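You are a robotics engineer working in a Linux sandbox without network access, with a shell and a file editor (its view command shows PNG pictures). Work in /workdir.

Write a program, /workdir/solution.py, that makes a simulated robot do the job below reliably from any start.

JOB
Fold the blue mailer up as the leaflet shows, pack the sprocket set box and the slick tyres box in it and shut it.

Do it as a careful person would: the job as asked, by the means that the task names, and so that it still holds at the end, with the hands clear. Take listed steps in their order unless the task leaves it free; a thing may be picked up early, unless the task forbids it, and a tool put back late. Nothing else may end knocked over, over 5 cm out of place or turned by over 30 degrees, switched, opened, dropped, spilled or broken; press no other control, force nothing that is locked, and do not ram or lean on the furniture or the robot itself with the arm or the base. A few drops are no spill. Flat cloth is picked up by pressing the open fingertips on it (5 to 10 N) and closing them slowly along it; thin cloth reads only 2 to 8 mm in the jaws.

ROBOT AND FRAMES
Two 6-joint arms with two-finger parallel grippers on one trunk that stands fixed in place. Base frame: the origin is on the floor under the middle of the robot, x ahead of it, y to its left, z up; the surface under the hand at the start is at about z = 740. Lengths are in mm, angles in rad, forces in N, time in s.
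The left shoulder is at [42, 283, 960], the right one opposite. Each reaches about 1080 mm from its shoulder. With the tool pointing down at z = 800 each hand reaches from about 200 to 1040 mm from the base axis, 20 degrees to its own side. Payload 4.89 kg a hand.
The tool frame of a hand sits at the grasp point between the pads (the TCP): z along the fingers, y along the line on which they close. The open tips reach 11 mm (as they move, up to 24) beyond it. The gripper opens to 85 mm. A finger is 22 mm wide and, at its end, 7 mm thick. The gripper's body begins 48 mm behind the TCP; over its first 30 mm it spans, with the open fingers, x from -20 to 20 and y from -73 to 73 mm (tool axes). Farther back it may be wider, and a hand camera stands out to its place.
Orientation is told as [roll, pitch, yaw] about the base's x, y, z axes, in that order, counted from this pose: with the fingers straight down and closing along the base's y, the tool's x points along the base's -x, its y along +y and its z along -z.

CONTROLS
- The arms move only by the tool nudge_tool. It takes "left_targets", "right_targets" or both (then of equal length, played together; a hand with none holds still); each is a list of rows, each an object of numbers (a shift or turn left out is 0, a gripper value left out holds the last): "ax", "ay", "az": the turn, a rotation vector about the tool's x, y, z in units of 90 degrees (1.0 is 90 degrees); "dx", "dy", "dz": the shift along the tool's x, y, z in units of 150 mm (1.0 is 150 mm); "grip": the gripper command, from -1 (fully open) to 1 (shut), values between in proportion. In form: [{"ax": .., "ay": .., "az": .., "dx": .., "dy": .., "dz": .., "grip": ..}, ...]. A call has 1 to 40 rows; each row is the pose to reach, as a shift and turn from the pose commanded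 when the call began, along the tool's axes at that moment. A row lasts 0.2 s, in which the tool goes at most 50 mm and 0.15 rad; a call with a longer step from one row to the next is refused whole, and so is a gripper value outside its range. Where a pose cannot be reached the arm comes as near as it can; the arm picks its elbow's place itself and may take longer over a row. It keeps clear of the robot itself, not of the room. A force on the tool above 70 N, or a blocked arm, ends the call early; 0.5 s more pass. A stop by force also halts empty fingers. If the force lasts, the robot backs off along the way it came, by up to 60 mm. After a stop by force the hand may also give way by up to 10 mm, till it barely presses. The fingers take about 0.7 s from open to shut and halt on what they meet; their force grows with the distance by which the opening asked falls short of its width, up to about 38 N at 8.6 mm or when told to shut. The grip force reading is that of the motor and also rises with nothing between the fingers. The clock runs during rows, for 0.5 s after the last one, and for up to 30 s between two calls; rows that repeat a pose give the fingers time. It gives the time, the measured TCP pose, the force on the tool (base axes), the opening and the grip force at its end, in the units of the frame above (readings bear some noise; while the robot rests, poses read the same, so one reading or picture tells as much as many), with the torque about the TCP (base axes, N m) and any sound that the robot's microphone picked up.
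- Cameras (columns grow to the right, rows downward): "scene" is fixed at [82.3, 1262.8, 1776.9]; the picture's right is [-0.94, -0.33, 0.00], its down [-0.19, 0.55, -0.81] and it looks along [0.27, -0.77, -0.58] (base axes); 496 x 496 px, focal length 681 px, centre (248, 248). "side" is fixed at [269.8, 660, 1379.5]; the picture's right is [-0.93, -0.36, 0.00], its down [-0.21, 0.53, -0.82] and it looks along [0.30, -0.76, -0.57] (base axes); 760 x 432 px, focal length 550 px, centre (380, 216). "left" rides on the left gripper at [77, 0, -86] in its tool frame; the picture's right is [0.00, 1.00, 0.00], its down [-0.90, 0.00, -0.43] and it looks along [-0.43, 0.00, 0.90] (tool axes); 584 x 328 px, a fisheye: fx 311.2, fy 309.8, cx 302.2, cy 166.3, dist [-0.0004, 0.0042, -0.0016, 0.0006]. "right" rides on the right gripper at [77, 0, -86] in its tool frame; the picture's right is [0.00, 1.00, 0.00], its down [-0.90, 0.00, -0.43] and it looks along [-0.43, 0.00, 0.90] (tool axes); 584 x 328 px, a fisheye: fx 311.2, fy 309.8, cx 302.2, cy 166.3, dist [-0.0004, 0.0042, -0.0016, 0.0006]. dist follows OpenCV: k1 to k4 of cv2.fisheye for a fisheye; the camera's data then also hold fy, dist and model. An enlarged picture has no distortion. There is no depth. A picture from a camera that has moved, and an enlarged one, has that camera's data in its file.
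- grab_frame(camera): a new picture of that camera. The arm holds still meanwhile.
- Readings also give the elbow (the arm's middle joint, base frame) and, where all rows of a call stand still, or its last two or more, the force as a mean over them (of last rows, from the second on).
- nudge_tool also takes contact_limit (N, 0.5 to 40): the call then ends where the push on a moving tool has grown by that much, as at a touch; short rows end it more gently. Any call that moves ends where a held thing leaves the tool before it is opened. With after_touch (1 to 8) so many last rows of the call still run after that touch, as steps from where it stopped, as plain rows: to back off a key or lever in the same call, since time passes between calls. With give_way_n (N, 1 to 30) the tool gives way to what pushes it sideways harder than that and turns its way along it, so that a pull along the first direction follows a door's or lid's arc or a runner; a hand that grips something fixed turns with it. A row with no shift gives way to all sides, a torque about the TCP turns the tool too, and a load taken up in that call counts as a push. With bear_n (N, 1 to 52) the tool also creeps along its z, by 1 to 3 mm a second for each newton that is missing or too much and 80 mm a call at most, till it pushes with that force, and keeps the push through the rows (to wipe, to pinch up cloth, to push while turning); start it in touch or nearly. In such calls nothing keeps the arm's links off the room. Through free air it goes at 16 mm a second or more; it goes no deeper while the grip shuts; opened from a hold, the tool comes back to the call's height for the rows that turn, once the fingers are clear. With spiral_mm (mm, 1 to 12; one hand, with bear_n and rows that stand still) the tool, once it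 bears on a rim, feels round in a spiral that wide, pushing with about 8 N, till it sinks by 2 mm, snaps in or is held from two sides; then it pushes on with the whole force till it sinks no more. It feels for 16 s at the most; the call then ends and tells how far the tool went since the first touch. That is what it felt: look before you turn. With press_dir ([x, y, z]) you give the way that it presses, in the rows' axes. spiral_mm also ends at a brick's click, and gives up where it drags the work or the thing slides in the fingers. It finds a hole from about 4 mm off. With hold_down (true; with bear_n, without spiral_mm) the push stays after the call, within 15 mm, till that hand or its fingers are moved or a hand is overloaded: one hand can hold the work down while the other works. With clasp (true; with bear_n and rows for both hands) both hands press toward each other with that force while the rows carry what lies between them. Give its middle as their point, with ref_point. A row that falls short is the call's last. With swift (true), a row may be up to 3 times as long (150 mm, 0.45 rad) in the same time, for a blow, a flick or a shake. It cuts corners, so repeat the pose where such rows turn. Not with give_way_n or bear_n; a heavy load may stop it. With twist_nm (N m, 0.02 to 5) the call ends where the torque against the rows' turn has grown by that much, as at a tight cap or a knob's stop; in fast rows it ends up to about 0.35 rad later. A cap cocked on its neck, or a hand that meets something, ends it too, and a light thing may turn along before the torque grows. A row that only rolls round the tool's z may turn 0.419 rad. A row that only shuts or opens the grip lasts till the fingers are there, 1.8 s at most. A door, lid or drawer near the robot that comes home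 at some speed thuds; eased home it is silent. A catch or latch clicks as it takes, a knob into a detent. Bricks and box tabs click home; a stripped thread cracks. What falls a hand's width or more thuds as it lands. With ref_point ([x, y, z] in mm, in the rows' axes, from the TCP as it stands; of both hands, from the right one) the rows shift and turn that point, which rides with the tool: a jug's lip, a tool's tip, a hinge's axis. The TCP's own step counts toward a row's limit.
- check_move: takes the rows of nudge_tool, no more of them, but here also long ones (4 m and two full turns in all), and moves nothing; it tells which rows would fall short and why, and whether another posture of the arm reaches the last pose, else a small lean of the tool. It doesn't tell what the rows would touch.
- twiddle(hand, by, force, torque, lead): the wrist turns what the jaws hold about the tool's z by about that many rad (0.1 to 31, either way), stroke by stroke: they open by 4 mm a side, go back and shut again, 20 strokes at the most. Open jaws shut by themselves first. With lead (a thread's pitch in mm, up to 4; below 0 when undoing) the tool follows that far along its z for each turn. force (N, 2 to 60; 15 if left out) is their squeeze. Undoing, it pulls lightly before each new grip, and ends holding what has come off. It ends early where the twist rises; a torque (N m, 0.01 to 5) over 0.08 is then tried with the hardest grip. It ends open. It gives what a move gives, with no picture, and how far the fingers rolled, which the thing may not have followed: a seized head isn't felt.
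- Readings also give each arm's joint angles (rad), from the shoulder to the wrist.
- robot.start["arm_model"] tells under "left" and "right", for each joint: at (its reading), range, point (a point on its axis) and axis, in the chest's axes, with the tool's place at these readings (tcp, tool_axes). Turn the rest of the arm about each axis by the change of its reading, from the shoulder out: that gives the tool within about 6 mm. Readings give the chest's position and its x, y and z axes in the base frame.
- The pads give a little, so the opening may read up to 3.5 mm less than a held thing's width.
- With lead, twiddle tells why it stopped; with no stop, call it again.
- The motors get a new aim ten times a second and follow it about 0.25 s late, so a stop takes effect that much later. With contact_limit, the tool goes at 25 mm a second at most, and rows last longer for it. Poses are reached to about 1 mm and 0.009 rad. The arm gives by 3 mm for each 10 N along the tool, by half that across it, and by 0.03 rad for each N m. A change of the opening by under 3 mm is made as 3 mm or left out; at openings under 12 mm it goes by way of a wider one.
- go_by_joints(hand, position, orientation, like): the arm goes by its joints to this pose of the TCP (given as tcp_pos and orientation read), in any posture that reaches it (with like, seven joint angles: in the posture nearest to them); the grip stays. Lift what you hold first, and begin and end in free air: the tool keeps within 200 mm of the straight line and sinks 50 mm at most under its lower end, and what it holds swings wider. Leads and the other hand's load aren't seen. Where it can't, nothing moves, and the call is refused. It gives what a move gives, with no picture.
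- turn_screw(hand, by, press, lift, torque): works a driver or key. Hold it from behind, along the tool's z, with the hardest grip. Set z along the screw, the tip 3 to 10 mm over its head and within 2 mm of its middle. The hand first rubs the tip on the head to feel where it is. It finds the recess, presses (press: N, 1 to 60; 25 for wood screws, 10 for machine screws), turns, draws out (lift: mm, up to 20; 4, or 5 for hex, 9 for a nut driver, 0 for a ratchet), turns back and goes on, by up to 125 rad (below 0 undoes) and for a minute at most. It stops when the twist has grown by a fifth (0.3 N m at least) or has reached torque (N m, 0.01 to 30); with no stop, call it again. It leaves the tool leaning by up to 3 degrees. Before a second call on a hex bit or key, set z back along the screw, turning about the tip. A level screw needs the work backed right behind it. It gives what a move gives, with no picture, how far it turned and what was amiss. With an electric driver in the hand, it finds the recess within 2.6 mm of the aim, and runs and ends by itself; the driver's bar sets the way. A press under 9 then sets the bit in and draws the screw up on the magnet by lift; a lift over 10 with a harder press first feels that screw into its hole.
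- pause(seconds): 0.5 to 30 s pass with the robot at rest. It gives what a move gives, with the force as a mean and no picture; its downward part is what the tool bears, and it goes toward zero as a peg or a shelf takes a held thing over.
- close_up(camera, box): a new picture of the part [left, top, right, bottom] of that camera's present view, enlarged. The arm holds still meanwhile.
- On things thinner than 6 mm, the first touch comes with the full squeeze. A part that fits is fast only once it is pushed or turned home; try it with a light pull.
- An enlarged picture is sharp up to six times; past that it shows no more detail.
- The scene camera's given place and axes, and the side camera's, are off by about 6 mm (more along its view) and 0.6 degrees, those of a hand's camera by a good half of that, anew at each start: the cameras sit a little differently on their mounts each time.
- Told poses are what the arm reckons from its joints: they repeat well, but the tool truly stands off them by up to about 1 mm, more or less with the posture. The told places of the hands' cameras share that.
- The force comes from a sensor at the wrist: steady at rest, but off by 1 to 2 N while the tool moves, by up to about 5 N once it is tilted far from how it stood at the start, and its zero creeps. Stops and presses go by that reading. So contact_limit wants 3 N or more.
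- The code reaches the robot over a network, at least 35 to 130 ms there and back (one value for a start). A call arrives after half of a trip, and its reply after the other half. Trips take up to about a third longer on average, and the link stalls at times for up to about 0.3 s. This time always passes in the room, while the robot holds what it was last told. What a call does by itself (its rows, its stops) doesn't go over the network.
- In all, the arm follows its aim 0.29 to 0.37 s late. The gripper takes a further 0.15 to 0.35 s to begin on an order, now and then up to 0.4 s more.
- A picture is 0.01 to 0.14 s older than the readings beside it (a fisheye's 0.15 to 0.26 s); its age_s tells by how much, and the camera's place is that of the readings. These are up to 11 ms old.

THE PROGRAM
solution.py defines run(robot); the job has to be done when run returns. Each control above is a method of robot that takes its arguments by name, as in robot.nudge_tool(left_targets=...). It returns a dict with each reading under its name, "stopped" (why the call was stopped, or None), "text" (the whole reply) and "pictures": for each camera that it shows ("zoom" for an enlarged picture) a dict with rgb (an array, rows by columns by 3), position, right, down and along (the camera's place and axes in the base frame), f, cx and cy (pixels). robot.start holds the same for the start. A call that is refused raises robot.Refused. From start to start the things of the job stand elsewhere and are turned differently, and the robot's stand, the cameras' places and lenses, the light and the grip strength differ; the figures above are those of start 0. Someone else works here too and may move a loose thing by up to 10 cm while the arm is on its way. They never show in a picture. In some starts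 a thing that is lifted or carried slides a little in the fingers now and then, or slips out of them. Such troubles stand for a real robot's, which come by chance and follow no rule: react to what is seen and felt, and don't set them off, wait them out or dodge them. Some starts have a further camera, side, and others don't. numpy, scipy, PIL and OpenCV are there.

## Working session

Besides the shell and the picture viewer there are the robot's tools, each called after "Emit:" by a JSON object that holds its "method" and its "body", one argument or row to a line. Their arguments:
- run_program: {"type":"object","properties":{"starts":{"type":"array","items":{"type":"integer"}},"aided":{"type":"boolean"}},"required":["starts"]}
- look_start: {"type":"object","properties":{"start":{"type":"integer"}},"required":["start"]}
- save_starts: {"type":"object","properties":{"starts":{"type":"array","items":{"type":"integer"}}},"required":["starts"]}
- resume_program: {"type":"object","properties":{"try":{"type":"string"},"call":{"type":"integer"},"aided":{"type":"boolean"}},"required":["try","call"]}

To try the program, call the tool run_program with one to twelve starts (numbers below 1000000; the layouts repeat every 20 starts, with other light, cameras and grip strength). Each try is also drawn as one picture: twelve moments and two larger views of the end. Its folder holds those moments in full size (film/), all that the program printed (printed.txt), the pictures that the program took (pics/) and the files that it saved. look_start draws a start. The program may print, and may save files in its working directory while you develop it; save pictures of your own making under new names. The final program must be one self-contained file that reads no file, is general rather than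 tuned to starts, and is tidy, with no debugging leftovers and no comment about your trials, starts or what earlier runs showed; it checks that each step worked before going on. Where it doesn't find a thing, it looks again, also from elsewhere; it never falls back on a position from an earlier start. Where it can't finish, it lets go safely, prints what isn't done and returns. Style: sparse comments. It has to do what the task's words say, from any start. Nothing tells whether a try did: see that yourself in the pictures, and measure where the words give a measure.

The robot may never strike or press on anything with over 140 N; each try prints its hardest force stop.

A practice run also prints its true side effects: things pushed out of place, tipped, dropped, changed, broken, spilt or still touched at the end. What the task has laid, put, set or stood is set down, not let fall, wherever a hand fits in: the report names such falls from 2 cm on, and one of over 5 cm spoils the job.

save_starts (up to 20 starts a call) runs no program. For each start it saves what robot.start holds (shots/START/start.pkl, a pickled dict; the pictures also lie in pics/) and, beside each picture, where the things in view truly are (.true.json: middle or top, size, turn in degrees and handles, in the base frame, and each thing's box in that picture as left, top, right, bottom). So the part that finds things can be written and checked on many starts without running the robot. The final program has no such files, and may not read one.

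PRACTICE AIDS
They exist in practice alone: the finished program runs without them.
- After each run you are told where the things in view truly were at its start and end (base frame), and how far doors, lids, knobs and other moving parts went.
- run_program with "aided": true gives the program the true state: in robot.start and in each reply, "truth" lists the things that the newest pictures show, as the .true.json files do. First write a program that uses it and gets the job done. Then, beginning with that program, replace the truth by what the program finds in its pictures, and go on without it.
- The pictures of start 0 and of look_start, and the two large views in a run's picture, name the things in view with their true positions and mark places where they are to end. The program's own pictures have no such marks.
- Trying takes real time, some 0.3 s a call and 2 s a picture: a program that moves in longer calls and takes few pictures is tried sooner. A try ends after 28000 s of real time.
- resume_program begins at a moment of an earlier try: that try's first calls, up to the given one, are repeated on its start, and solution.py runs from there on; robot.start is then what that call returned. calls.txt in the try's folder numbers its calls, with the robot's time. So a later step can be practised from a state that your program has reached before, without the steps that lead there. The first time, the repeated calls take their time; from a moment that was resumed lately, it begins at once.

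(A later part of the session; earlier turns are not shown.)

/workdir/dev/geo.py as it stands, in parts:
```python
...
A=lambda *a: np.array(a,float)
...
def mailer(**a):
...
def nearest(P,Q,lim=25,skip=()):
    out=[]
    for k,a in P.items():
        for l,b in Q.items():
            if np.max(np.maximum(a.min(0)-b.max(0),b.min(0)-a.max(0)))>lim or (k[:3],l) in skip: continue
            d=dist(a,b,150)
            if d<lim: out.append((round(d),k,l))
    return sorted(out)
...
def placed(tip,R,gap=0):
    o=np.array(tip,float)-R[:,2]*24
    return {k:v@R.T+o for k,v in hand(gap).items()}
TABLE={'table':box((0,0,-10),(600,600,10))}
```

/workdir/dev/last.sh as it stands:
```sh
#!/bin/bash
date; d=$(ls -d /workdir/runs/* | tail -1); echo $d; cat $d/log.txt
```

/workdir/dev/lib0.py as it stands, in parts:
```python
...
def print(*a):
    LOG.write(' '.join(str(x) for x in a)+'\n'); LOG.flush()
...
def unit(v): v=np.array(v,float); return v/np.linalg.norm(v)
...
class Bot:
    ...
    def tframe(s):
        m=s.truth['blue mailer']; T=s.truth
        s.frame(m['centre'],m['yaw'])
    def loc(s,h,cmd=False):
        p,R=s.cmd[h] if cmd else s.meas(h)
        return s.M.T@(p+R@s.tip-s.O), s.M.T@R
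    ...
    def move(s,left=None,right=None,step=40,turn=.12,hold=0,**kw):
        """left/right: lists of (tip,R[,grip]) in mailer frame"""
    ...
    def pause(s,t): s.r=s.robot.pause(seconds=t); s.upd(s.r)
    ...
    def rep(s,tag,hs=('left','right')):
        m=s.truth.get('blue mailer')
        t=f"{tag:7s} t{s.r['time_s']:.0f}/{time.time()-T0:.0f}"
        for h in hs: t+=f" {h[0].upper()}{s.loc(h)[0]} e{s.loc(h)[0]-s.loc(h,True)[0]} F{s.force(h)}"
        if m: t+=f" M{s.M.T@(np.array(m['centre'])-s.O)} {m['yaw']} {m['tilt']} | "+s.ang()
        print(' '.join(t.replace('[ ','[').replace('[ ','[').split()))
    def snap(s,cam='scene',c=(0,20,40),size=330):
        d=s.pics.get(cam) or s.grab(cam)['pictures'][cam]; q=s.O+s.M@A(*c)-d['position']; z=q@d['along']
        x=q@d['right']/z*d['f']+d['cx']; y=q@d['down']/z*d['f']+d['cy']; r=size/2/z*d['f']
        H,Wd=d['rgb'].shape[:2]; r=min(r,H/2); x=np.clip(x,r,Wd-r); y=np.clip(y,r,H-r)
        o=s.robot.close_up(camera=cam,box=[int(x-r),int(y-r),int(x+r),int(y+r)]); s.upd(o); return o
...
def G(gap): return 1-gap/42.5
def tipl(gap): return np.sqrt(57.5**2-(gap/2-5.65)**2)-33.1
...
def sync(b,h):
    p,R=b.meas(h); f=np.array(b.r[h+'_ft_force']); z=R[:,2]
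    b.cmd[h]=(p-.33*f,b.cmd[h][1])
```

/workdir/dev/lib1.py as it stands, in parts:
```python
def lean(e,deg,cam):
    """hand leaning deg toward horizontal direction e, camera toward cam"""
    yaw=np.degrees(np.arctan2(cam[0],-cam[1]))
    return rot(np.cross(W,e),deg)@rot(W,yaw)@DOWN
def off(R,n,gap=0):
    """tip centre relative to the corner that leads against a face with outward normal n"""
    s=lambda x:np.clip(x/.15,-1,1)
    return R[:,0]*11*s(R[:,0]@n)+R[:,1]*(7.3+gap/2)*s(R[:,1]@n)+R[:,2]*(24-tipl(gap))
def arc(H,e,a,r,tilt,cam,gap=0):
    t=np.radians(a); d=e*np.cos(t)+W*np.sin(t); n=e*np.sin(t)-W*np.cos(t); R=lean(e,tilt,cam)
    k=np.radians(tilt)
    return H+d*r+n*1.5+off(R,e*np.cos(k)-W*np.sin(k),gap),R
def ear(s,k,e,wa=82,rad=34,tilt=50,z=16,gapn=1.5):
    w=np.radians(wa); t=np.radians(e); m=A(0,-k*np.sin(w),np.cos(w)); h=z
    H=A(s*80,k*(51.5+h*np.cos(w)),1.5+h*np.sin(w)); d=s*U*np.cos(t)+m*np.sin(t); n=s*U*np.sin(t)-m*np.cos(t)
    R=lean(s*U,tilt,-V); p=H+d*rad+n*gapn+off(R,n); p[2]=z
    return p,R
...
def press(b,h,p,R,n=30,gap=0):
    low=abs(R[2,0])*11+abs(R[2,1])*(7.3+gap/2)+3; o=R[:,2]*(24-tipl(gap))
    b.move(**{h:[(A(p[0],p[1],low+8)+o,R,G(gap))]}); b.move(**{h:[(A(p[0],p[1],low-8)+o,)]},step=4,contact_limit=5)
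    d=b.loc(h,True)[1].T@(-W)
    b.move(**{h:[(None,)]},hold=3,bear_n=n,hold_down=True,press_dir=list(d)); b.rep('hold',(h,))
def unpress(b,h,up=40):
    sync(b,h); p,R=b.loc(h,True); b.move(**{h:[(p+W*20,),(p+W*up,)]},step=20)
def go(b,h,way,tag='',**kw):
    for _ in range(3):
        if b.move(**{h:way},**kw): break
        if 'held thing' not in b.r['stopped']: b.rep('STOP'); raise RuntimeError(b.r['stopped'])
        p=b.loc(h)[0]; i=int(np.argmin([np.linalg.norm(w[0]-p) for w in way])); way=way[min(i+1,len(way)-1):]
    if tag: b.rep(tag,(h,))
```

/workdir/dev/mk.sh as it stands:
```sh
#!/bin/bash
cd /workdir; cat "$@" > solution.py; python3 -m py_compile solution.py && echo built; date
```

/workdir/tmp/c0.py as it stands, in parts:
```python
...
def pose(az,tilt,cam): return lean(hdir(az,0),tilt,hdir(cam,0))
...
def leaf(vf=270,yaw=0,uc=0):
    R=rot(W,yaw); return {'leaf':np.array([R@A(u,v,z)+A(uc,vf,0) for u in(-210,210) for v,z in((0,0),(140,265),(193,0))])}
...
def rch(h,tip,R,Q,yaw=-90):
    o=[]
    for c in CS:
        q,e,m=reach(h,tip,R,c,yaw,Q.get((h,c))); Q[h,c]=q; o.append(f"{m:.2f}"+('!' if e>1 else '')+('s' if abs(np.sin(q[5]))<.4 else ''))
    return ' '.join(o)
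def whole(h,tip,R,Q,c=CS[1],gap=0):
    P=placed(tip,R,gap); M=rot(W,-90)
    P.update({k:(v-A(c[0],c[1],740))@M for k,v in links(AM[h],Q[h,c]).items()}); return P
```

```bash
cd /workdir && cat > tmp/c1.py <<'E'
exec(open('tmp/c0.py').read())
M=mailer(BW=139,L=5); M.update(TABLE); flat=('base','table','FW','LOW','LFE')
out=[]
for u,v in[(0,-30),(-30,-30)]:
 for az in(240,255,270):
  for tilt in(40,46,52):
   for roll in(0,45,90,135,180):
      R=pose(az,tilt,az-90+roll); z=3+abs(R[2,0])*11+abs(R[2,1])*7.3
      n=nearest(placed((u,v,z),R),M,20,skip=[('pad',k) for k in flat]+[('fol',k) for k in flat])
      out.append((n[0][0] if n else 20,-len([x for x in n if x[0]<3]),u,v,az,tilt,roll,n[:3],R,z))
out.sort(key=lambda x:(-x[0],-x[1]))
for o in out[:10]: print(o[:8],rch('left',A(o[2],o[3],o[9]),o[8],{}))
M=mailer(BW=83,L=4,FW=139); M2=mailer(FW=115); M.update({k+'2':M2[k] for k in('FW','LFE')}); out=[]
for u,v in[(-20,10),(-20,18),(-20,25),(-45,10),(-45,18),(-45,25)]:
 for az in(180,195,210):
  for tilt in(20,32,45):
   for roll in(0,):
      R=pose(az,tilt,270+roll); z=3+abs(R[2,0])*11+abs(R[2,1])*7.3
      n=nearest(placed((u,v,z),R),M,20,skip=[('pad',k) for k in flat]+[('fol','base')])
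      out.append((n[0][0] if n else 20,0,u,v,az,tilt,roll,n[:3],R,z))
out.sort(key=lambda x:(-x[0],-x[1]))
for o in out[:8]: print(o[:8],rch('left',A(o[2],o[3],o[9]),o[8],{}))
E
python3 tmp/c1.py
```

```text
(0, -2, 0, -30, 270, 46, 90, [(0, 'body', 'TF'), (0, 'palm', 'TF'), (3, 'plug', 'TF')]) 0.97 0.52 0.76 0.55
(0, -2, -30, -30, 270, 46, 90, [(0, 'body', 'TF'), (0, 'palm', 'TF'), (4, 'plug', 'TF')]) 0.94 0.45 0.77 0.49
(0, -4, 0, -30, 255, 46, 90, [(0, 'body', 'TF'), (0, 'palm', 'L'), (0, 'palm', 'TF')]) 0.92 0.44 0.94 0.48
(0, -4, 0, -30, 255, 52, 90, [(0, 'body', 'TF'), (0, 'cam', 'table'), (0, 'palm', 'TF')]) 0.92 0.45 0.88 0.48
(0, -4, 0, -30, 270, 52, 90, [(0, 'body', 'TF'), (0, 'cam', 'table'), (0, 'plug', 'TF')]) 0.91 0.54 0.67 0.56
(0, -4, -30, -30, 255, 46, 90, [(0, 'body', 'TF'), (0, 'palm', 'L'), (0, 'palm', 'TF')]) 0.86 0.36 0.92 0.42
(0, -4, -30, -30, 255, 52, 90, [(0, 'body', 'TF'), (0, 'cam', 'table'), (0, 'palm', 'TF')]) 0.86 0.38 0.91 0.43
(0, -4, -30, -30, 270, 52, 0, [(0, 'cou+', 'L'), (0, 'drv+', 'L'), (0, 'drv+', 'TF')]) 0.94 0.47 0.69 0.50
(0, -4, -30, -30, 270, 52, 90, [(0, 'body', 'TF'), (0, 'cam', 'table'), (0, 'plug', 'TF')]) 0.94 0.47 0.69 0.50
(0, -4, -30, -30, 270, 52, 180, [(0, 'cou-', 'L'), (0, 'drv+', 'table'), (0, 'drv-', 'L')]) 0.94 0.47 0.69 0.50
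(1, 0, -20, 25, 210, 20, 0, [(1, 'spr-', 'FW'), (2, 'plug', 'L'), (2, 'spr+', 'FW')]) 1.18 0.52 1.14 0.72
(1, 0, -45, 25, 210, 20, 0, [(1, 'plug', 'LLW'), (2, 'plug', 'L'), (2, 'spr+', 'FW')]) 1.18 0.47 1.08 0.69
(0, 0, -20, 10, 180, 20, 0, [(0, 'cou+', 'FW'), (0, 'fol+', 'FW'), (0, 'fol-', 'FW')]) 1.18 0.55 1.17 0.78
(0, 0, -20, 10, 180, 32, 0, [(0, 'cou+', 'FW'), (0, 'fol+', 'FW'), (0, 'fol-', 'FW')]) 1.17 0.46 1.06 0.73
(0, 0, -20, 10, 180, 45, 0, [(0, 'fol-', 'FW'), (0, 'plug', 'LLW'), (0, 'spr+', 'FW')]) 1.12 0.40 0.99 0.69
(0, 0, -20, 10, 195, 20, 0, [(0, 'cou+', 'FW'), (0, 'fol+', 'FW'), (0, 'fol-', 'FW')]) 1.19 0.51 1.12 0.73
(0, 0, -20, 10, 195, 32, 0, [(0, 'cou+', 'FW'), (0, 'cou+', 'LFE'), (0, 'fol+', 'FW')]) 1.12 0.40 1.00 0.64
(0, 0, -20, 10, 195, 45, 0, [(0, 'cou+', 'FW'), (0, 'cou+', 'LFE'), (0, 'drv+', 'LFE')]) 1.04 0.33 0.92 0.57
```

```bash
cd /workdir && cat >> dev/lib1.py <<'E'
def aim(az,tilt,xhint):
    a,t=np.radians([az,tilt]); z=-A(np.cos(a)*np.sin(t),np.sin(a)*np.sin(t),np.cos(t)); x=unit(xhint-z*(z@xhint)); return np.c_[x,np.cross(z,x),z]
def backp(a,r,u,az,tilt,dn=0):
    t=np.radians(a); n=A(0,np.sin(t),-np.cos(t)); R=aim(az,tilt,-V)
    return A(u,51.5+r*np.cos(t),1.5+r*np.sin(t))+n*(1.5+dn)+off(R,n),R
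def edge(b,h,p,n,R,lim=4):
    """feel the table and then the card's edge at p (outward normal n); gives the error of p"""
    t=A(p[0],p[1],0)+off(R,n)
    b.move(**{h:[(t+n*9+W*14,R,1)]}); b.move(**{h:[(t+n*9-W*6,)]},step=4,contact_limit=4)
    z=b.loc(h)[0][2]
    b.move(**{h:[(t+n*9+W*(z+.2),),(t-n*6+W*(z+.2),)]},step=2,contact_limit=lim)
    d=(b.loc(h)[0]-t)@n; b.rep('edge',(h,)); print('  z',round(z,1),'d',round(d,1))
    return W*z+n*d
E
cat > tmp/c1.py <<'E'
exec(open('tmp/c0.py').read())
Q={}; RH=aim(270,46,-V); tH=A(0,-28,11)+RH[:,2]*(24-tipl(70)); print(rch('left',tH,RH,Q)); hold_=whole('left',tH,RH,Q,gap=70)
for a,r,u,az,tilt,dn in[(12,182,52,0,50,8),(25,180,52,0,55,8),(40,175,55,10,62,6),(52,165,60,22,68,2),(57,130,66,25,68,0),(64,100,66,28,66,0),(76,85,64,30,60,0),(90,76,62,28,54,0),(108,66,58,20,46,0),(125,58,55,8,40,0),(141,54,52,0,36,0)]:
    tip,R=backp(a,r,u,az,tilt,dn); r_=rch('right',tip,R,Q); h=whole('right',tip,R,Q); M=mailer(BW=a-2,L=6)
    print(a,tip,r_,nearest(h,{**M,**TABLE,**leaf()},10,skip=[('pad',k) for k in M])[:3],nearest(h,hold_,25)[:2],nearest(hold_,M,10,skip=[(j,k) for j in('pad','fol') for k in('base','FW')])[:2])
print('front')
Q={}; RH=aim(180,48,-V); tH=A(-62,22,8); print(rch('left',tH,RH,Q)); hold_=whole('left',tH,RH,Q)
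for a,d,t,u in[(0,-4,0,-52),(14,-5,30,-52),(40,-7,35,-52),(70,-12,32,-45),(90,-14,22,-30),(115,-14,14,-10),(141,-14,10,0)]:
    tip,R=arc(A(u,-51.5,1.5),-V,a,62.5+d,t,U); r_=rch('right',tip,R,Q); h=whole('right',tip,R,Q); M=mailer(BW=83,L=4,FW=max(0,a-2))
    print(a,tip,r_,nearest(h,{**M},10,skip=[('pad',k) for k in M])[:3],nearest(h,hold_,25)[:2],nearest(hold_,M,10,skip=[(j,k) for j in('pad','fol') for k in('base','LOW')])[:2])
E
python3 tmp/c1.py
```

```text
0.98 0.53 0.76 0.57
12 [ 56.8 242.5  24.5] 0.75 0.97 1.12 0.94 [(8, 'fol+', 'TF')] [] []
25 [ 56.3 229.7  63.1] 0.82 0.92 1.18 1.00 [(10, 'fol+', 'TF')] [] []
40 [ 57.1 201.3 101.1] 0.80 0.96 1.20 1.05 [] [] []
52 [ 59.5 166.2 121.2] 0.50 1.09 1.15 1.04 [] [] []
57 [ 65.1 133.7 101.3] 0.65 1.03 1.16 1.06 [(2, 'spr+', 'RLW'), (6, 'spr-', 'RLW'), (7, 'fol+', 'RLW')] [] []
64 [ 65.2 106.7  82.1] 0.76 0.98 1.18 1.07 [(0, 'spr+', 'RLW'), (2, 'cou+', 'RLW'), (2, 'fol+', 'RLW')] [] []
76 [64.2 83.5 75. ] 0.91 0.91 1.25 1.12 [(4, 'spr+', 'RLW'), (6, 'spr-', 'RLW'), (10, 'cou+', 'RLW')] [] []
90 [58.9 63.2 74.9] 1.02 0.80 1.13 1.20 [(7, 'spr+', 'RLW'), (7, 'spr-', 'RLW')] [] []
108 [51.  43.2 68. ] 1.15 0.65 0.92 1.15 [(9, 'spr-', 'RLW')] [] []
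125 [48.8 30.4 53.9] 1.21 0.51 0.73 1.00 [] [] []
141 [46.2 21.5 41. ] 1.17 0.46 0.63 0.94 [] [] [(0, 'body', 'TF'), (0, 'palm', 'L')]
front
1.12 0.36 0.92 0.70
0 [ -52.  -117.3    0.1] 1.22 0.78 0.58 1.21 [] [] []
14 [ -52.  -114.    10.4] 0.96 0.67 0.37 0.97 [] [] []
40 [ -52.  -101.    31.9] 0.96 0.67 0.37 0.90 [] [] []
70 [-45.  -76.4  44.7] 1.01 0.67 0.41 0.96 [] [] []
90 [-30.  -59.8  47.4] 1.09 0.68 0.47 1.09 [] [] []
115 [-10.  -39.5  44.4] 1.17 0.69 0.55 1.13 [] [] []
141 [  0. -22.  32.] 1.24 0.71 0.61 1.17 [] [] [(7, 'spr-', 'FW'), (7, 'spr-', 'LFE')]
```

```bash
cd /workdir && cat > dev/s1.py <<'E'
def need(b,k,lo):
    if b.truth[k]['now']<lo: b.rep('FAIL'); raise RuntimeError(k)
def back(b,h='right'):
    RH=aim(270,46,-V)
    b.move(left=[(A(0,-28,70),RH,G(70))],right=[(A(85,234,90),aim(0,0,-V),1)])
    press(b,'left',(0,-28),RH,36,70)
    e=edge(b,h,(67,234),U,aim(0,0,-V))
    def c(d,z,t):
        R=aim(0,t,-V); k=np.radians(t); return A(67-d,51.5+np.sqrt(182.5**2-z*z),z)+e+off(R,U*np.cos(k)-W*np.sin(k)),R
    go(b,h,[c(2.5,.2,0)],'pre',step=2)
    go(b,h,[c(3.2,4,8),c(4,9,18),c(5,15,30)],'z15',step=4,turn=.1)
    go(b,h,[c(8,22,42),c(14,30,50)],'z30',step=6,turn=.1); need(b,'back wall',4)
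    f=lambda L:[backp(*x) for x in L]
    go(b,h,f([(25,180,52,0,55,8),(40,175,55,10,62,6),(52,165,60,22,68,2)]),'a52',step=22)
    go(b,h,f([(57,130,66,25,68),(64,100,66,28,66),(76,85,64,30,60)]),'a76',step=22)
    go(b,h,f([(90,76,62,28,54),(108,66,58,20,46)]),'a108',step=15)
    go(b,h,f([(125,58,55,8,40),(142,54,52,0,36)]),'a142',step=10); b.pause(3); b.rep('w'); b.snap('side',(0,0,70),400)
    go(b,h,f([(125,58,55,8,40),(105,66,58,20,46),(86,76,64,28,54),(68,80,70,30,62)])+[(A(150,105,90),aim(15,55,-V)),(A(210,60,120),aim(0,35,-V))],'rel',step=25)
    unpress(b,'left')
def front(b,h='right'):
    RH=aim(180,48,-V); R=lean(V,0,U)
    b.move(left=[(A(-30,-15,60),aim(215,45,-V),1),(A(-62,20,40),RH)],right=[(A(100,-110,110),aim(0,15,U-V)),(A(-20,-130,60),R)])
    press(b,'left',(-62,22),RH,36)
    H=A(0,-51.5,1.5)+edge(b,h,(-52,-114),-V,R,5); f=lambda L:[arc(H+U*u,-V,a,62.5+d,t,U) for a,d,t,u in L]
    go(b,h,f([(0,-4,0,-52)]),'pre',step=2)
    go(b,h,f([(4,-4.5,10,-52),(8,-5,20,-52),(14,-6,30,-52)]),'a14',step=4,turn=.09)
    go(b,h,f([(25,-7,35,-52),(40,-8,35,-52),(55,-10,35,-50)]),'a55',step=8); need(b,'front wall',30)
    go(b,h,f([(70,-12,32,-45),(90,-14,22,-30),(115,-14,14,-10),(142,-14,10,0)]),'a142',step=12); b.pause(3); b.rep('w')
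    go(b,h,f([(115,-14,10,0),(90,-12,15,0),(65,-5,20,0)])+[(A(40,-110,90),)],'rel',step=20)
def ears(b,s,h,top=150):
    R=lean(s*U,50,-V)
    for k in(-1,1):
        f=lambda L:[ear(s,k,e) for e in L]
        p=ear(s,k,-14)[0]
        go(b,h,[(A(s*175,p[1],60),R,1),(A(s*145,p[1],20),),(p,)],step=35)
        go(b,h,f([0,25,50,75,100]),'e100',step=12)
        go(b,h,f([125,top]),'etop',step=10); b.pause(3); b.rep('w',(h,))
        go(b,h,f([125,100,75])+[(A(s*112,k*12,18),),(A(s*160,k*12,45),)],'rel',step=20)
E
cat > dev/e3.py <<'E'
def run(robot):
    b=Bot(robot); b.tframe(); b.rep('start')
    back(b); b.tframe(); front(b); b.tframe(); b.snap('side',(0,0,70),400)
    b.move(right=[(A(170,-110,90),lean(U,30,-V))])
    ears(b,1,'right'); b.snap('side',(0,0,70),400)
E
dev/mk.sh dev/lib0.py dev/lib1.py dev/s1.py dev/e3.py
```

```text
built
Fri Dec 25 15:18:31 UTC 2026
```

Emit:
{"method": "run_program", "body": {
  "starts": [13],
  "aided": true
}}

```text
start 13: the program crashed; ended at 17 s after 10 calls; force stops 0; side effects: spares mailer is still touched; picture: runs/015_start13/film.png
truly, at the start (base frame, mm): blue mailer middle [451.0, -15.0, 741.0], turned -83.0 degrees; sprocket set box middle [577.0, 275.0, 749.0], turned 129.0 degrees; blue mailer inside top [455.0, -14.0, 743.0], turned -83.0 degrees; slick tyres box middle [509.0, -392.0, 749.0], turned 1.0 degrees; blue mailer right inner wall middle [474.0, -197.0, 741.0], turned to -0.0 degrees (shut 90.0, open 0.0); blue mailer right wall top middle [469.0, -163.0, 741.0], turned to -0.0 degrees (shut 90.0, open 0.0); blue mailer right back ear middle [544.0, -106.0, 741.0], turned to 0.0 degrees (shut 90.0, open 0.0); blue mailer left lid wing middle [602.0, 100.0, 741.0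], turned to 0.0 degrees (shut 90.0, open 0.0); blue mailer right outer wall middle [465.0, -129.0, 741.0], turned to -0.0 degrees (shut 90.0, open 0.0); blue mailer right lid wing middle [626.0, -88.0, 741.0], turned to 0.0 degrees (shut 90.0, open 0.0); blue mailer left back ear middle [519.0, 97.0, 741.0], turned to 0.0 degrees (shut 90.0, open 0.0); blue mailer right front ear middle [383.0, -127.0, 741.0], turned to -0.0 degrees (shut 90.0, open 0.0); blue mailer tuck flap middle [691.0, 16.0, 741.0], turned to -0.0 degrees (shut 90.0, open 0.0); blue mailer left inner wall middle [428.0, 168.0, 741.0], turned to -0.0 degrees (shut 90.0, open 0.0); blue mailer left wall top middle [432.0, 134.0, 741.0], turned to -0.0 degrees (shut 90.0, open 0.0); blue mailer lid middle [614.0, 6.0, 741.0], turned to -0.0 degrees (shut 90.0, open 0.0)
truly, at the end (base frame, mm): blue mailer middle [451.0, -15.0, 741.0], turned -83.0 degrees; sprocket set box middle [577.0, 275.0, 749.0], turned 129.0 degrees; blue mailer inside top [455.0, -14.0, 743.0], turned -83.0 degrees; slick tyres box middle [509.0, -392.0, 749.0], turned 1.0 degrees; blue mailer front wall middle [369.0, -25.0, 741.0], turned to 0.1 degrees (shut 90.0, open 0.0); blue mailer right lid wing middle [626.0, -89.0, 742.0], turned to -0.0 degrees (shut 90.0, open 0.0); blue mailer tuck flap middle [691.0, 16.0, 742.0], turned to -0.0 degrees (shut 90.0, open 0.0); blue mailer right front ear middle [383.0, -127.0, 742.0], turned to 0.0 degrees (shut 90.0, open 0.0); blue mailer lid middle [614.0, 6.0, 742.0], turned to -0.0 degrees (shut 90.0, open 0.0); blue mailer left front ear middle [357.0, 77.0, 742.0], turned to 0.0 degrees (shut 90.0, open 0.0); blue mailer right outer wall middle [465.0, -129.0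, 742.0], turned to 0.0 degrees (shut 90.0, open 0.0); blue mailer left outer wall middle [436.0, 99.0, 742.0], turned to 0.0 degrees (shut 90.0, open 0.0); blue mailer back wall middle [533.0, -4.0, 741.0], turned to -0.0 degrees (shut 90.0, open 0.0); blue mailer right back ear middle [545.0, -106.0, 742.0], turned to 0.0 degrees (shut 90.0, open 0.0); blue mailer right wall top middle [470.0, -164.0, 742.0], turned to -0.0 degrees (shut 90.0, open 0.0); blue mailer left wall top middle [432.0, 134.0, 742.0], turned to -0.0 degrees (shut 90.0, open 0.0)
truly, parts that move: blue mailer right inner wall turns from 90 (shut) to 0 (open) degrees: -0 at the start, -0 to -0 on the way, -0 at the end; blue mailer right wall top turns from 90 (shut) to 0 (open) degrees: -0 at the start, -0 to -0 on the way, -0 at the end; blue mailer right back ear turns from 90 (shut) to 0 (open) degrees: 0 at the start, 0 to 0 on the way, 0 at the end; blue mailer left lid wing turns from 90 (shut) to 0 (open) degrees: 0 at the start, 0 to 0 on the way, 0 at the end; blue mailer right outer wall turns from 90 (shut) to 0 (open) degrees: -0 at the start, -0 to -0 on the way, 0 at the end; blue mailer right lid wing turns from 90 (shut) to 0 (open) degrees: 0 at the start, 0 to 0 on the way, -0 at the end; blue mailer left back ear turns from 90 (shut) to 0 (open) degrees: 0 at the start, 0 to 0 on the way, 0 at the end; blue mailer right front ear turns from 90 (shut) to 0 (open) degrees: -0 at the start, -0 to -0 on the way, 0 at the end
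Traceback (most recent call last):
  File "solution.py", line 194, in run
    back(b); b.tframe(); front(b); b.tframe(); b.snap('side',(0,0,70),400)
    ~~~~^^^
  File "solution.py", line 165, in back
    go(b,h,[c(8,22,42),c(14,30,50)],'z30',step=6,turn=.1); need(b,'back wall',4)
                                                           ~~~~^^^^^^^^^^^^^^^^^
  File "solution.py", line 155, in need
    if b.truth[k]['now']<lo: b.rep('FAIL'); raise RuntimeError(k)
                                            ^^^^^^^^^^^^^^^^^^^^^
RuntimeError: back wall
```

```bash
cd /workdir && dev/last.sh
```

```text
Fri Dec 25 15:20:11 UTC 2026
/workdir/runs/015_start13
start t0/0 L[-271.3 256.7 297.7] e[0. 0. 0.] F[0. 0. 0.] R[341.5 94. 267.6] e[0. 0. 0.] F[0. 0. 0.] M[0. 0. 1.] -83.0 0 |
   ! ["stopped in row 4 (left hand): touch"]
hold t7/10 L[0.8 -22.2 4. ] e[0.6 0.5 -1.3] F[-2.9 0.9 34.8] M[0. 0. 1.] -83.0 0 |
   ! ["stopped in row 5 (right hand): touch"]
   ! ["stopped in row 5 (right hand): touch"]
edge t12/18 R[79.4 234.4 0.7] e[0. 0. 0.] F[-0.1 -1. -1.1] M[0. 0. 1.] -83.0 0 |
  z 0.5 d 5.1
pre t13/20 R[77.5 233.5 1.2] e[0.6 -0.5 0.4] F[-0.5 -0.4 -1.2] M[0. 0. 1.] -83.0 0 |
z15 t15/24 R[73.6 233.1 11.8] e[0.1 -0.2 -0.2] F[1. 0.6 0.2] M[0. 0. 1.] -83.0 0 |
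z30 t17/27 R[63.1 231.3 25.2] e[0.2 -0.2 0.2] F[1.6 0.5 0.4] M[0. 0. 1.] -83.0 0 |
FAIL t17/27 L[0.5 -22.2 4. ] e[0.3 0.5 -1.3] F[-2.5 1.3 35.4] R[63.1 231.3 25.2] e[0.2 -0.2 0.2] F[1.6 0.5 0.4] M[0. 0. 1.] -83.0 0 |
```

```bash
cd /workdir && cat > dev/e3.py <<'E'
def run(robot):
    b=Bot(robot); b.tframe(); h='right'; r=(h,)
    RH=aim(270,46,-V); R=aim(0,0,-V)
    b.move(left=[(A(0,-28,70),RH,G(70))],right=[(A(85,234,90),R,1)])
    press(b,'left',(0,-28),RH,36,70)
    t=A(67+7.3,234,0)
    b.move(right=[(t+U*6+W*14,R,1)]); b.move(right=[(t+U*6-W*6,)],step=4,contact_limit=4); z=b.loc(h)[0][2]; b.rep('table',r)
    for P,dz in((3,.5),(5,.5),(7,.5),(5,1.2),(5,0)):
        print('P',P,'dz',dz)
        b.move(right=[(t+U*8+W*6,R),(t+U*6+W*(z+dz),),(t+U*3+W*(z+dz),)],step=6); b.rep('near',r)
        b.move(right=[(None,)],hold=7,bear_n=P,press_dir=list(R.T@-U)); sync(b,h); b.rep('bear',r)
        e=b.loc(h,True)[0]-t
        def c(d,z,t):
            R=aim(0,t,-V); k=np.radians(t); return A(67-d,51.5+np.sqrt(182.5**2-z*z),z)+e+off(R,U*np.cos(k)-W*np.sin(k)),R
        go(b,h,[c(.5,4,8),c(1.2,9,18),c(2.2,15,30)],'z15',step=4,turn=.1)
        go(b,h,[c(5,22,42),c(12,30,50)],'z30',step=6,turn=.1)
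        b.move(right=[c(5,18,42),c(-8,12,30),c(-10,8,0)],step=12,turn=.14)
E
dev/mk.sh dev/lib0.py dev/lib1.py dev/s1.py dev/e3.py
```

```text
built
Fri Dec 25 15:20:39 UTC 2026
```

Emit:
{"method": "run_program", "body": {
  "starts": [13],
  "aided": true
}}

```text
start 13: the program ran to its end; ended at 61 s after 31 calls; force stops 0; side effects: spares mailer is still touched; picture: runs/016_start13/film.png
truly, at the start (base frame, mm): blue mailer middle [451.0, -15.0, 741.0], turned -83.0 degrees; sprocket set box middle [577.0, 275.0, 749.0], turned 129.0 degrees; blue mailer inside top [455.0, -14.0, 743.0], turned -83.0 degrees; slick tyres box middle [509.0, -392.0, 749.0], turned 1.0 degrees; blue mailer right inner wall middle [474.0, -197.0, 741.0], turned to -0.0 degrees (shut 90.0, open 0.0); blue mailer right wall top middle [469.0, -163.0, 741.0], turned to -0.0 degrees (shut 90.0, open 0.0); blue mailer right back ear middle [544.0, -106.0, 741.0], turned to 0.0 degrees (shut 90.0, open 0.0); blue mailer left lid wing middle [602.0, 100.0, 741.0], turned to 0.0 degrees (shut 90.0, open 0.0); blue mailer right outer wall middle [465.0, -129.0, 741.0], turned to -0.0 degrees (shut 90.0, open 0.0); blue mailer right lid wing middle [626.0, -88.0, 741.0], turned to 0.0 degrees (shut 90.0, open 0.0); blue mailer left back ear middle [519.0, 97.0, 741.0], turned to 0.0 degrees (shut 90.0, open 0.0); blue mailer right front ear middle [383.0, -127.0, 741.0], turned to -0.0 degrees (shut 90.0, open 0.0); blue mailer tuck flap middle [691.0, 16.0, 741.0], turned to -0.0 degrees (shut 90.0, open 0.0); blue mailer left inner wall middle [428.0, 168.0, 741.0], turned to -0.0 degrees (shut 90.0, open 0.0); blue mailer left wall top middle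 [432.0, 134.0, 741.0], turned to -0.0 degrees (shut 90.0, open 0.0); blue mailer lid middle [614.0, 6.0, 741.0], turned to -0.0 degrees (shut 90.0, open 0.0)
truly, at the end (base frame, mm): blue mailer middle [449.0, -13.0, 741.0], turned -79.0 degrees; sprocket set box middle [577.0, 275.0, 749.0], turned 129.0 degrees; blue mailer inside top [453.0, -12.0, 743.0], turned -79.0 degrees; slick tyres box middle [509.0, -392.0, 749.0], turned 1.0 degrees; blue mailer front wall middle [367.0, -28.0, 742.0], turned to 0.1 degrees (shut 90.0, open 0.0); blue mailer right lid wing middle [628.0, -75.0, 742.0], turned to -0.0 degrees (shut 90.0, open 0.0); blue mailer tuck flap middle [686.0, 33.0, 743.0], turned to -0.7 degrees (shut 90.0, open 0.0); blue mailer left front ear middle [349.0, 72.0, 742.0], turned to 0.1 degrees (shut 90.0, open 0.0); blue mailer right front ear middle [388.0, -129.0, 742.0], turned to 0.0 degrees (shut 90.0, open 0.0); blue mailer left outer wall middle [427.0, 100.0, 742.0], turned to 0.1 degrees (shut 90.0, open 0.0); blue mailer back wall middle [530.0, 3.0, 741.0], turned to -0.0 degrees (shut 90.0, open 0.0); blue mailer right outer wall middle [470.0, -126.0, 742.0], turned to 0.0 degrees (shut 90.0, open 0.0); blue mailer lid middle [610.0, 19.0, 742.0], turned to 0.7 degrees (shut 90.0, open 0.0); blue mailer right back ear middle [548.0, -98.0, 741.0], turned to 0.0 degrees (shut 90.0, open 0.0); blue mailer left wall top middle [420.0, 134.0, 742.0], turned to -0.0 degrees (shut 90.0, open 0.0); blue mailer right wall top middle [477.0, -160.0, 742.0], turned to -0.0 degrees (shut 90.0, open 0.0)
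truly, parts that move: blue mailer right inner wall turns from 90 (shut) to 0 (open) degrees: -0 at the start, -0 to -0 on the way, -0 at the end; blue mailer right wall top turns from 90 (shut) to 0 (open) degrees: -0 at the start, -0 to -0 on the way, -0 at the end; blue mailer right back ear turns from 90 (shut) to 0 (open) degrees: 0 at the start, 0 to 0 on the way, 0 at the end; blue mailer left lid wing turns from 90 (shut) to 0 (open) degrees: 0 at the start, 0 to 0 on the way, 0 at the end; blue mailer right outer wall turns from 90 (shut) to 0 (open) degrees: -0 at the start, -0 to -0 on the way, 0 at the end; blue mailer right lid wing turns from 90 (shut) to 0 (open) degrees: 0 at the start, 0 to 0 on the way, -0 at the end; blue mailer left back ear turns from 90 (shut) to 0 (open) degrees: 0 at the start, 0 to 0 on the way, 0 at the end; blue mailer right front ear turns from 90 (shut) to 0 (open) degrees: -0 at the start, -0 to -0 on the way, 0 at the end
```

```bash
cd /workdir && dev/last.sh
```

```text
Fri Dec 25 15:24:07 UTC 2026
/workdir/runs/016_start13
   ! ["stopped in row 4 (left hand): touch"]
hold t7/10 L[0.6 -21.6 4.3] e[0.7 0.8 -0.7] F[-2.6 0.7 34.3] M[0. 0. 1.] -83.0 0 |
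   ! ["stopped in row 5 (right hand): touch"]
table t10/15 R[80. 233.2 0.5] e[0. 0. 0.] F[-0.5 -0.7 -0.1] M[0. 0. 1.] -83.0 0 |
P 3 dz 0.5
near t12/18 R[77.5 234.7 0.7] e[0.2 0.7 -0.3] F[0.3 -0.6 -0.9] M[0. 0. 1.] -83.0 0 |
bear t14/22 R[71.9 235. 0.8] e[0.9 0.2 -0.2] F[2.6 0.3 -0.5] M[0. 0. 1.] -83.0 0 |
z15 t16/27 R[68. 234.1 12.2] e[0.1 -0.1 -0.2] F[3.5 1.3 -0.4] M[0. 0. 1.] -82.0 0 | BW3 L2 TF-1
z30 t18/31 R[59.1 232.9 26.2] e[2.6 0.5 0.8] F[9.4 1.7 0.5] M[-2.1 -0.7 1. ] -81.0 0 | BW7 L4 TF-2
P 5 dz 0.5
near t22/40 R[77. 233.6 0.5] e[-0.3 -0.4 -0.5] F[0.5 -1.2 -0.9] M[-2.1 -0.7 1. ] -81.0 0 | TF-1
bear t24/45 R[65.6 233.6 0.5] e[0. -0.2 0. ] F[0. -0.7 0. ] M[-1.1 -0.9 1. ] -81.0 0 | TF-1
z15 t26/50 R[62.1 232.8 12. ] e[-0.4 -0.4 0. ] F[0.6 0. 0.8] M[-1.1 -0.9 1. ] -81.0 0 | TF-1
z30 t28/53 R[50.6 231.5 25.8] e[-0.4 0.2 0.8] F[2. 0.1 0.6] M[-1.1 -0.9 1. ] -81.0 0 | TF-1
P 7 dz 0.5
near t32/61 R[77.5 234.1 1.6] e[0.2 0.1 0.6] F[-0.2 -1.5 -0.6] M[-1.1 -0.9 1. ] -81.0 0 | TF-1
bear t34/66 R[63.6 234. 1.4] e[2.4 -0.3 -0.2] F[6.9 -1.2 -0.5] M[-1.1 -0.9 1. ] -81.0 0 | TF-1
z15 t37/71 R[59.6 233.5 12.5] e[1.5 -0.2 -0.5] F[6.7 -0.6 -0.7] M[-2.1 -0.7 1. ] -81.0 0 | BW4 L1 TF-1
z30 t38/76 R[49. 232.1 25.7] e[2.3 0.3 -0.3] F[9.1 3.1 -0.1] M[-3.2 -1.6 1. ] -79.0 0 | BW7 L4 TF-2
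P 5 dz 1.2
near t42/85 R[77.3 233.8 1.5] e[-0. -0.2 -0.2] F[-0.3 -0.5 -0.4] M[-3.2 -1.6 1. ] -79.0 0 | L1 TF-1
bear t45/90 R[64.8 233.6 1.5] e[0.2 -0.2 -0.1] F[0.5 -0.7 -0.4] M[-3.2 -1.6 1. ] -79.0 0 | L1 TF-1
z15 t47/94 R[61.8 233. 13.2] e[0.3 -0.1 0.1] F[0.7 -0.1 0.5] M[-3.2 -1.6 1. ] -79.0 0 | L1 TF-1
z30 t49/98 R[50.7 230.9 25.8] e[0.5 -0.4 -0.3] F[2.5 0.5 0.6] M[-3.2 -1.6 1. ] -79.0 0 | L1 TF-1
P 5 dz 0
near t52/106 R[77.6 234.2 0.4] e[0.3 0.2 -0.1] F[0.6 -1.2 -0.6] M[-2.2 -1.7 1. ] -79.0 0 | L1 TF-1
bear t55/110 R[72.4 234.1 0.5] e[0.3 -0.1 0.5] F[1.1 -0.4 1.5] M[-2.2 -1.7 1. ] -79.0 0 | L1 TF-1
z15 t57/116 R[68.7 233.3 11.4] e[-0.3 -0.3 -0.1] F[0.3 -0. 0.6] M[-2.2 -1.7 1. ] -79.0 0 | L1 TF-1
z30 t59/120 R[57.1 231.3 24.8] e[-0.5 -0.3 0.3] F[1.7 0.1 0.4] M[-2.2 -1.7 1. ] -79.0 0 | L1 TF-1
```

```bash
cd /workdir && cat >> dev/lib1.py <<'E'
def table(b,h,t,R):
    b.move(**{h:[(A(t[0],t[1],12),R,1)]}); b.move(**{h:[(A(t[0],t[1],-6),)]},step=4,contact_limit=4); return b.loc(h)[0][2]
def sidelift(b,h,H,e,r,n,R,top,P=4):
    """H: the hinge's end on the side n"""
    at=lambda a:H+(e*np.cos(np.radians(a))+W*np.sin(np.radians(a)))*r+n*(7.3+4)
    z=table(b,h,at(0)+n*2,R); up=W*(z+.6)
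    b.move(**{h:[(at(0)+up,)]})
    b.move(**{h:[(at(0)+up,)]*6+[(at(a)+up,) for a in[1,2.5]+list(np.arange(5,top+1,3.5))]},bear_n=P,press_dir=list(R.T@-n)); b.rep('lift',(h,)); sync(b,h)
E
python3 - <<'E'
s=open('/workdir/dev/s1.py').read()
a=s.index("    e=edge(b,h,(67,234)"); c=s.index("    f=lambda L:[backp")
s=s[:a]+'''    R=aim(0,0,-V); sidelift(b,h,A(67,51.5,0),V,182,U,R,34); need(b,'back wall',20)
    p=b.loc(h,True)[0]
    go(b,h,[(p+U*14,),(A(100,228,40),aim(0,35,-V)),(A(90,232,16),aim(0,50,-V))],'off',step=25)
    go(b,h,[(A(57,232,16),)],'under',step=12)
'''+s[c:]
a=s.index("    H=A(0,-51.5,1.5)+edge"); c=s.index("    go(b,h,f([(70,-12,32")
s=s[:a]+'''    z=table(b,h,A(-52,-128,0),R); H=A(0,-51.5,1.5+z+.3); f=lambda L:[arc(H+U*u,-V,a,62.5+d,t,U) for a,d,t,u in L]
    go(b,h,f([(0,5,0,-52),(0,-6.5,0,-52)]),'pre',step=4)
    go(b,h,f([(3,-6.5,0,-52),(12,-7,0,-52),(24,-7.5,0,-52)]),'a24',step=4)
    go(b,h,f([(36,-8,5,-52),(48,-8,10,-52),(58,-8,15,-52)]),'a58',step=6); need(b,'front wall',40)
    go(b,h,f([(58,8,20,-52),(35,14,35,-52),(14,8,45,-52)]),'off',step=15)
    go(b,h,f([(18,-12,45,-52),(35,-13,45,-52),(55,-13,42,-50)]),'a55',step=10)
'''+s[c:]
open('/workdir/dev/s1.py','w').write(s)
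E
cat > dev/e3.py <<'E'
def run(robot):
    b=Bot(robot); b.tframe()
    try:
        back(b); b.tframe(); front(b); b.tframe(); b.snap('side',(0,0,70),400)
        b.move(right=[(A(170,-110,90),lean(U,30,-V))])
        ears(b,1,'right'); b.snap('side',(0,0,70),400)
    except RuntimeError as e: print(e)
E
dev/mk.sh dev/lib0.py dev/lib1.py dev/s1.py dev/e3.py
```

```text
built
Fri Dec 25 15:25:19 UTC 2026
```

Emit:
{"method": "run_program", "body": {
  "starts": [13],
  "aided": true
}}

```text
start 13: the program ran to its end; ended at 15 s after 8 calls; force stops 0; side effects: spares mailer is still touched; picture: runs/017_start13/film.png
truly, at the start (base frame, mm): blue mailer middle [451.0, -15.0, 741.0], turned -83.0 degrees; sprocket set box middle [577.0, 275.0, 749.0], turned 129.0 degrees; blue mailer inside top [455.0, -14.0, 743.0], turned -83.0 degrees; slick tyres box middle [509.0, -392.0, 749.0], turned 1.0 degrees; blue mailer right inner wall middle [474.0, -197.0, 741.0], turned to -0.0 degrees (shut 90.0, open 0.0); blue mailer right wall top middle [469.0, -163.0, 741.0], turned to -0.0 degrees (shut 90.0, open 0.0); blue mailer right back ear middle [544.0, -106.0, 741.0], turned to 0.0 degrees (shut 90.0, open 0.0); blue mailer left lid wing middle [602.0, 100.0, 741.0], turned to 0.0 degrees (shut 90.0, open 0.0); blue mailer right outer wall middle [465.0, -129.0, 741.0], turned to -0.0 degrees (shut 90.0, open 0.0); blue mailer right lid wing middle [626.0, -88.0, 741.0], turned to 0.0 degrees (shut 90.0, open 0.0); blue mailer left back ear middle [519.0, 97.0, 741.0], turned to 0.0 degrees (shut 90.0, open 0.0); blue mailer right front ear middle [383.0, -127.0, 741.0], turned to -0.0 degrees (shut 90.0, open 0.0); blue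 mailer tuck flap middle [691.0, 16.0, 741.0], turned to -0.0 degrees (shut 90.0, open 0.0); blue mailer left inner wall middle [428.0, 168.0, 741.0], turned to -0.0 degrees (shut 90.0, open 0.0); blue mailer left wall top middle [432.0, 134.0, 741.0], turned to -0.0 degrees (shut 90.0, open 0.0); blue mailer lid middle [614.0, 6.0, 741.0], turned to -0.0 degrees (shut 90.0, open 0.0)
truly, at the end (base frame, mm): blue mailer middle [451.0, -15.0, 741.0], turned -83.0 degrees; sprocket set box middle [577.0, 275.0, 749.0], turned 129.0 degrees; blue mailer inside top [455.0, -14.0, 743.0], turned -83.0 degrees; slick tyres box middle [509.0, -392.0, 749.0], turned 1.0 degrees; blue mailer front wall middle [369.0, -25.0, 742.0], turned to 0.2 degrees (shut 90.0, open 0.0); blue mailer right front ear middle [383.0, -127.0, 742.0], turned to 0.1 degrees (shut 90.0, open 0.0); blue mailer left front ear middle [357.0, 76.0, 742.0], turned to 0.1 degrees (shut 90.0, open 0.0); blue mailer right outer wall middle [466.0, -129.0, 742.0], turned to 0.1 degrees (shut 90.0, open 0.0); blue mailer left outer wall middle [436.0, 99.0, 742.0], turned to 0.1 degrees (shut 90.0, open 0.0); blue mailer back wall middle [533.0, -4.0, 742.0], turned to 0.6 degrees (shut 90.0, open 0.0); blue mailer right lid wing middle [626.0, -88.0, 742.0], turned to 0.0 degrees (shut 90.0, open 0.0); blue mailer lid middle [614.0, 6.0, 742.0], turned to -0.9 degrees (shut 90.0, open 0.0); blue mailer tuck flap middle [691.0, 16.0, 742.0], turned to 0.5 degrees (shut 90.0, open 0.0); blue mailer right wall top middle [470.0, -163.0, 742.0], turned to -0.0 degrees (shut 90.0, open 0.0); blue mailer left wall top middle [432.0, 134.0, 742.0], turned to -0.0 degrees (shut 90.0, open 0.0); blue mailer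 right back ear middle [545.0, -106.0, 742.0], turned to 0.0 degrees (shut 90.0, open 0.0)
truly, parts that move: blue mailer right inner wall turns from 90 (shut) to 0 (open) degrees: -0 at the start, -0 to -0 on the way, -0 at the end; blue mailer right wall top turns from 90 (shut) to 0 (open) degrees: -0 at the start, -0 to -0 on the way, -0 at the end; blue mailer right back ear turns from 90 (shut) to 0 (open) degrees: 0 at the start, 0 to 0 on the way, 0 at the end; blue mailer left lid wing turns from 90 (shut) to 0 (open) degrees: 0 at the start, 0 to 0 on the way, 0 at the end; blue mailer right outer wall turns from 90 (shut) to 0 (open) degrees: -0 at the start, -0 to 0.1 on the way, 0.1 at the end; blue mailer right lid wing turns from 90 (shut) to 0 (open) degrees: 0 at the start, 0 to 0 on the way, 0 at the end; blue mailer left back ear turns from 90 (shut) to 0 (open) degrees: 0 at the start, 0 to 0 on the way, 0 at the end; blue mailer right front ear turns from 90 (shut) to 0 (open) degrees: -0 at the start, -0 to 0.1 on the way, 0.1 at the end
```

```bash
cd /workdir && dev/last.sh
```

```text
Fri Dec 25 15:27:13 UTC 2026
/workdir/runs/017_start13
   ! ["stopped in row 4 (left hand): touch"]
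hold t7/12 L[0.8 -22.2 4. ] e[0.6 0.5 -1.3] F[-2.9 0.9 34.8] M[0. 0. 1.] -83.0 0 |
   ! ["stopped in row 5 (right hand): touch"]
lift t15/35 R[67.9 204.3 99.4] e[-10.4 0.2 -0.8] F[-0. -0.4 -0.2] M[0. 0. 1.] -83.0 0 | BW1 L-1 TF0
FAIL t15/35 L[0.5 -22.2 4. ] e[0.2 0.5 -1.3] F[-2.2 1. 35.3] R[67.9 204.3 99.4] e[-0.1 -0.1 -0.1] F[-0. -0.4 -0.2] M[0. 0. 1.] -83.0 0 | BW1 L-1 TF0
back wall
```

```bash
cd /workdir && cat >> dev/lib1.py <<'E'
def sidelift(b,h,H,e,r,n,R,top,P=6,split=True):
    at=lambda a:H+(e*np.cos(np.radians(a))+W*np.sin(np.radians(a)))*r+n*(7.3+3)
    z=table(b,h,at(0)+n*2,R); up=W*(z+.3)
    b.move(**{h:[(at(0)+up,)]},hold=8,bear_n=P,press_dir=list(R.T@-n)); b.rep('bear',(h,)); sync(b,h)
    o=n*((b.loc(h,True)[0]-at(0))@n)+up
    for L in([1,2.5,5,8],[11,15,19],[24,29,top]) if split else([1,2.5,5,8,11,15,19,24,29,top],):
        go(b,h,[(at(a)+o-n*a*.04,) for a in L],'lift')
E
dev/mk.sh dev/lib0.py dev/lib1.py dev/s1.py dev/e3.py
```

```text
built
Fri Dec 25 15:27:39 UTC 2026
```

Emit:
{"method": "run_program", "body": {
  "starts": [13],
  "aided": true
}}

```text
start 13: the program ran to its end; ended at 96 s after 47 calls; force stops 0; side effects: spares mailer is still touched; picture: runs/018_start13/film.png
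truly, at the start (base frame, mm): blue mailer middle [451.0, -15.0, 741.0], turned -83.0 degrees; sprocket set box middle [577.0, 275.0, 749.0], turned 129.0 degrees; blue mailer inside top [455.0, -14.0, 743.0], turned -83.0 degrees; slick tyres box middle [509.0, -392.0, 749.0], turned 1.0 degrees; blue mailer right inner wall middle [474.0, -197.0, 741.0], turned to -0.0 degrees (shut 90.0, open 0.0); blue mailer right wall top middle [469.0, -163.0, 741.0], turned to -0.0 degrees (shut 90.0, open 0.0); blue mailer right back ear middle [544.0, -106.0, 741.0], turned to 0.0 degrees (shut 90.0, open 0.0); blue mailer left lid wing middle [602.0, 100.0, 741.0], turned to 0.0 degrees (shut 90.0, open 0.0); blue mailer right outer wall middle [465.0, -129.0, 741.0], turned to -0.0 degrees (shut 90.0, open 0.0); blue mailer right lid wing middle [626.0, -88.0, 741.0], turned to 0.0 degrees (shut 90.0, open 0.0); blue mailer left back ear middle [519.0, 97.0, 741.0], turned to 0.0 degrees (shut 90.0, open 0.0); blue mailer right front ear middle [383.0, -127.0, 741.0], turned to -0.0 degrees (shut 90.0, open 0.0); blue mailer tuck flap middle [691.0, 16.0, 741.0], turned to -0.0 degrees (shut 90.0, open 0.0); blue mailer left inner wall middle [428.0, 168.0, 741.0], turned to -0.0 degrees (shut 90.0, open 0.0); blue mailer left wall top middle [432.0, 134.0, 741.0], turned to -0.0 degrees (shut 90.0, open 0.0); blue mailer lid middle [614.0, 6.0, 741.0], turned to -0.0 degrees (shut 90.0, open 0.0)
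truly, at the end (base frame, mm): blue mailer middle [452.0, -14.0, 741.0], turned -81.0 degrees; sprocket set box middle [577.0, 275.0, 749.0], turned 129.0 degrees; blue mailer inside top [456.0, -13.0, 743.0], turned -81.0 degrees; slick tyres box middle [509.0, -392.0, 749.0], turned 1.0 degrees; blue mailer left outer wall middle [435.0, 100.0, 742.0], turned to 0.2 degrees (shut 90.0, open 0.0); blue mailer right inner wall middle [481.0, -196.0, 742.0], turned to -0.0 degrees (shut 90.0, open 0.0); blue mailer right wall top middle [476.0, -162.0, 742.0], turned to -0.0 degrees (shut 90.0, open 0.0); blue mailer left back ear middle [517.0, 100.0, 744.0], turned to 0.0 degrees (shut 90.0, open 0.0); blue mailer left wall top middle [429.0, 134.0, 742.0], turned to -0.0 degrees (shut 90.0, open 0.0); blue mailer right outer wall middle [470.0, -128.0, 742.0], turned to -0.0 degrees (shut 90.0, open 0.0); blue mailer left front ear middle [377.0, 78.0, 770.0], turned to -1.2 degrees (shut 90.0, open 0.0); blue mailer back wall middle [535.0, -1.0, 744.0], turned to 5.3 degrees (shut 90.0, open 0.0); blue mailer left inner wall middle [424.0, 168.0, 742.0], turned to -0.0 degrees (shut 90.0, open 0.0); blue mailer right front ear middle [428.0, -101.0, 777.0], turned to 83.7 degrees (shut 90.0, open 0.0); blue mailer front wall middle [393.0, -23.0, 771.0], turned to 74.2 degrees (shut 90.0, open 0.0); blue mailer right back ear middle [549.0, -103.0, 744.0], turned to -0.0 degrees (shut 90.0, open 0.0)
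truly, parts that move: blue mailer right inner wall turns from 90 (shut) to 0 (open) degrees: -0 at the start, -0 to -0 on the way, -0 at the end; blue mailer right wall top turns from 90 (shut) to 0 (open) degrees: -0 at the start, -0 to -0 on the way, -0 at the end; blue mailer right back ear turns from 90 (shut) to 0 (open) degrees: 0 at the start, 0 to 0 on the way, -0 at the end; blue mailer left lid wing turns from 90 (shut) to 0 (open) degrees: 0 at the start, 0 to 0 on the way, -0 at the end; blue mailer right outer wall turns from 90 (shut) to 0 (open) degrees: -0 at the start, -0 to -0 on the way, -0 at the end; blue mailer right lid wing turns from 90 (shut) to 0 (open) degrees: 0 at the start, 0 to 0 on the way, -0 at the end; blue mailer left back ear turns from 90 (shut) to 0 (open) degrees: 0 at the start, 0 to 0 on the way, 0 at the end; blue mailer right front ear turns from 90 (shut) to 0 (open) degrees: -0 at the start, -2.3 to 147 on the way, 83.7 at the end
```

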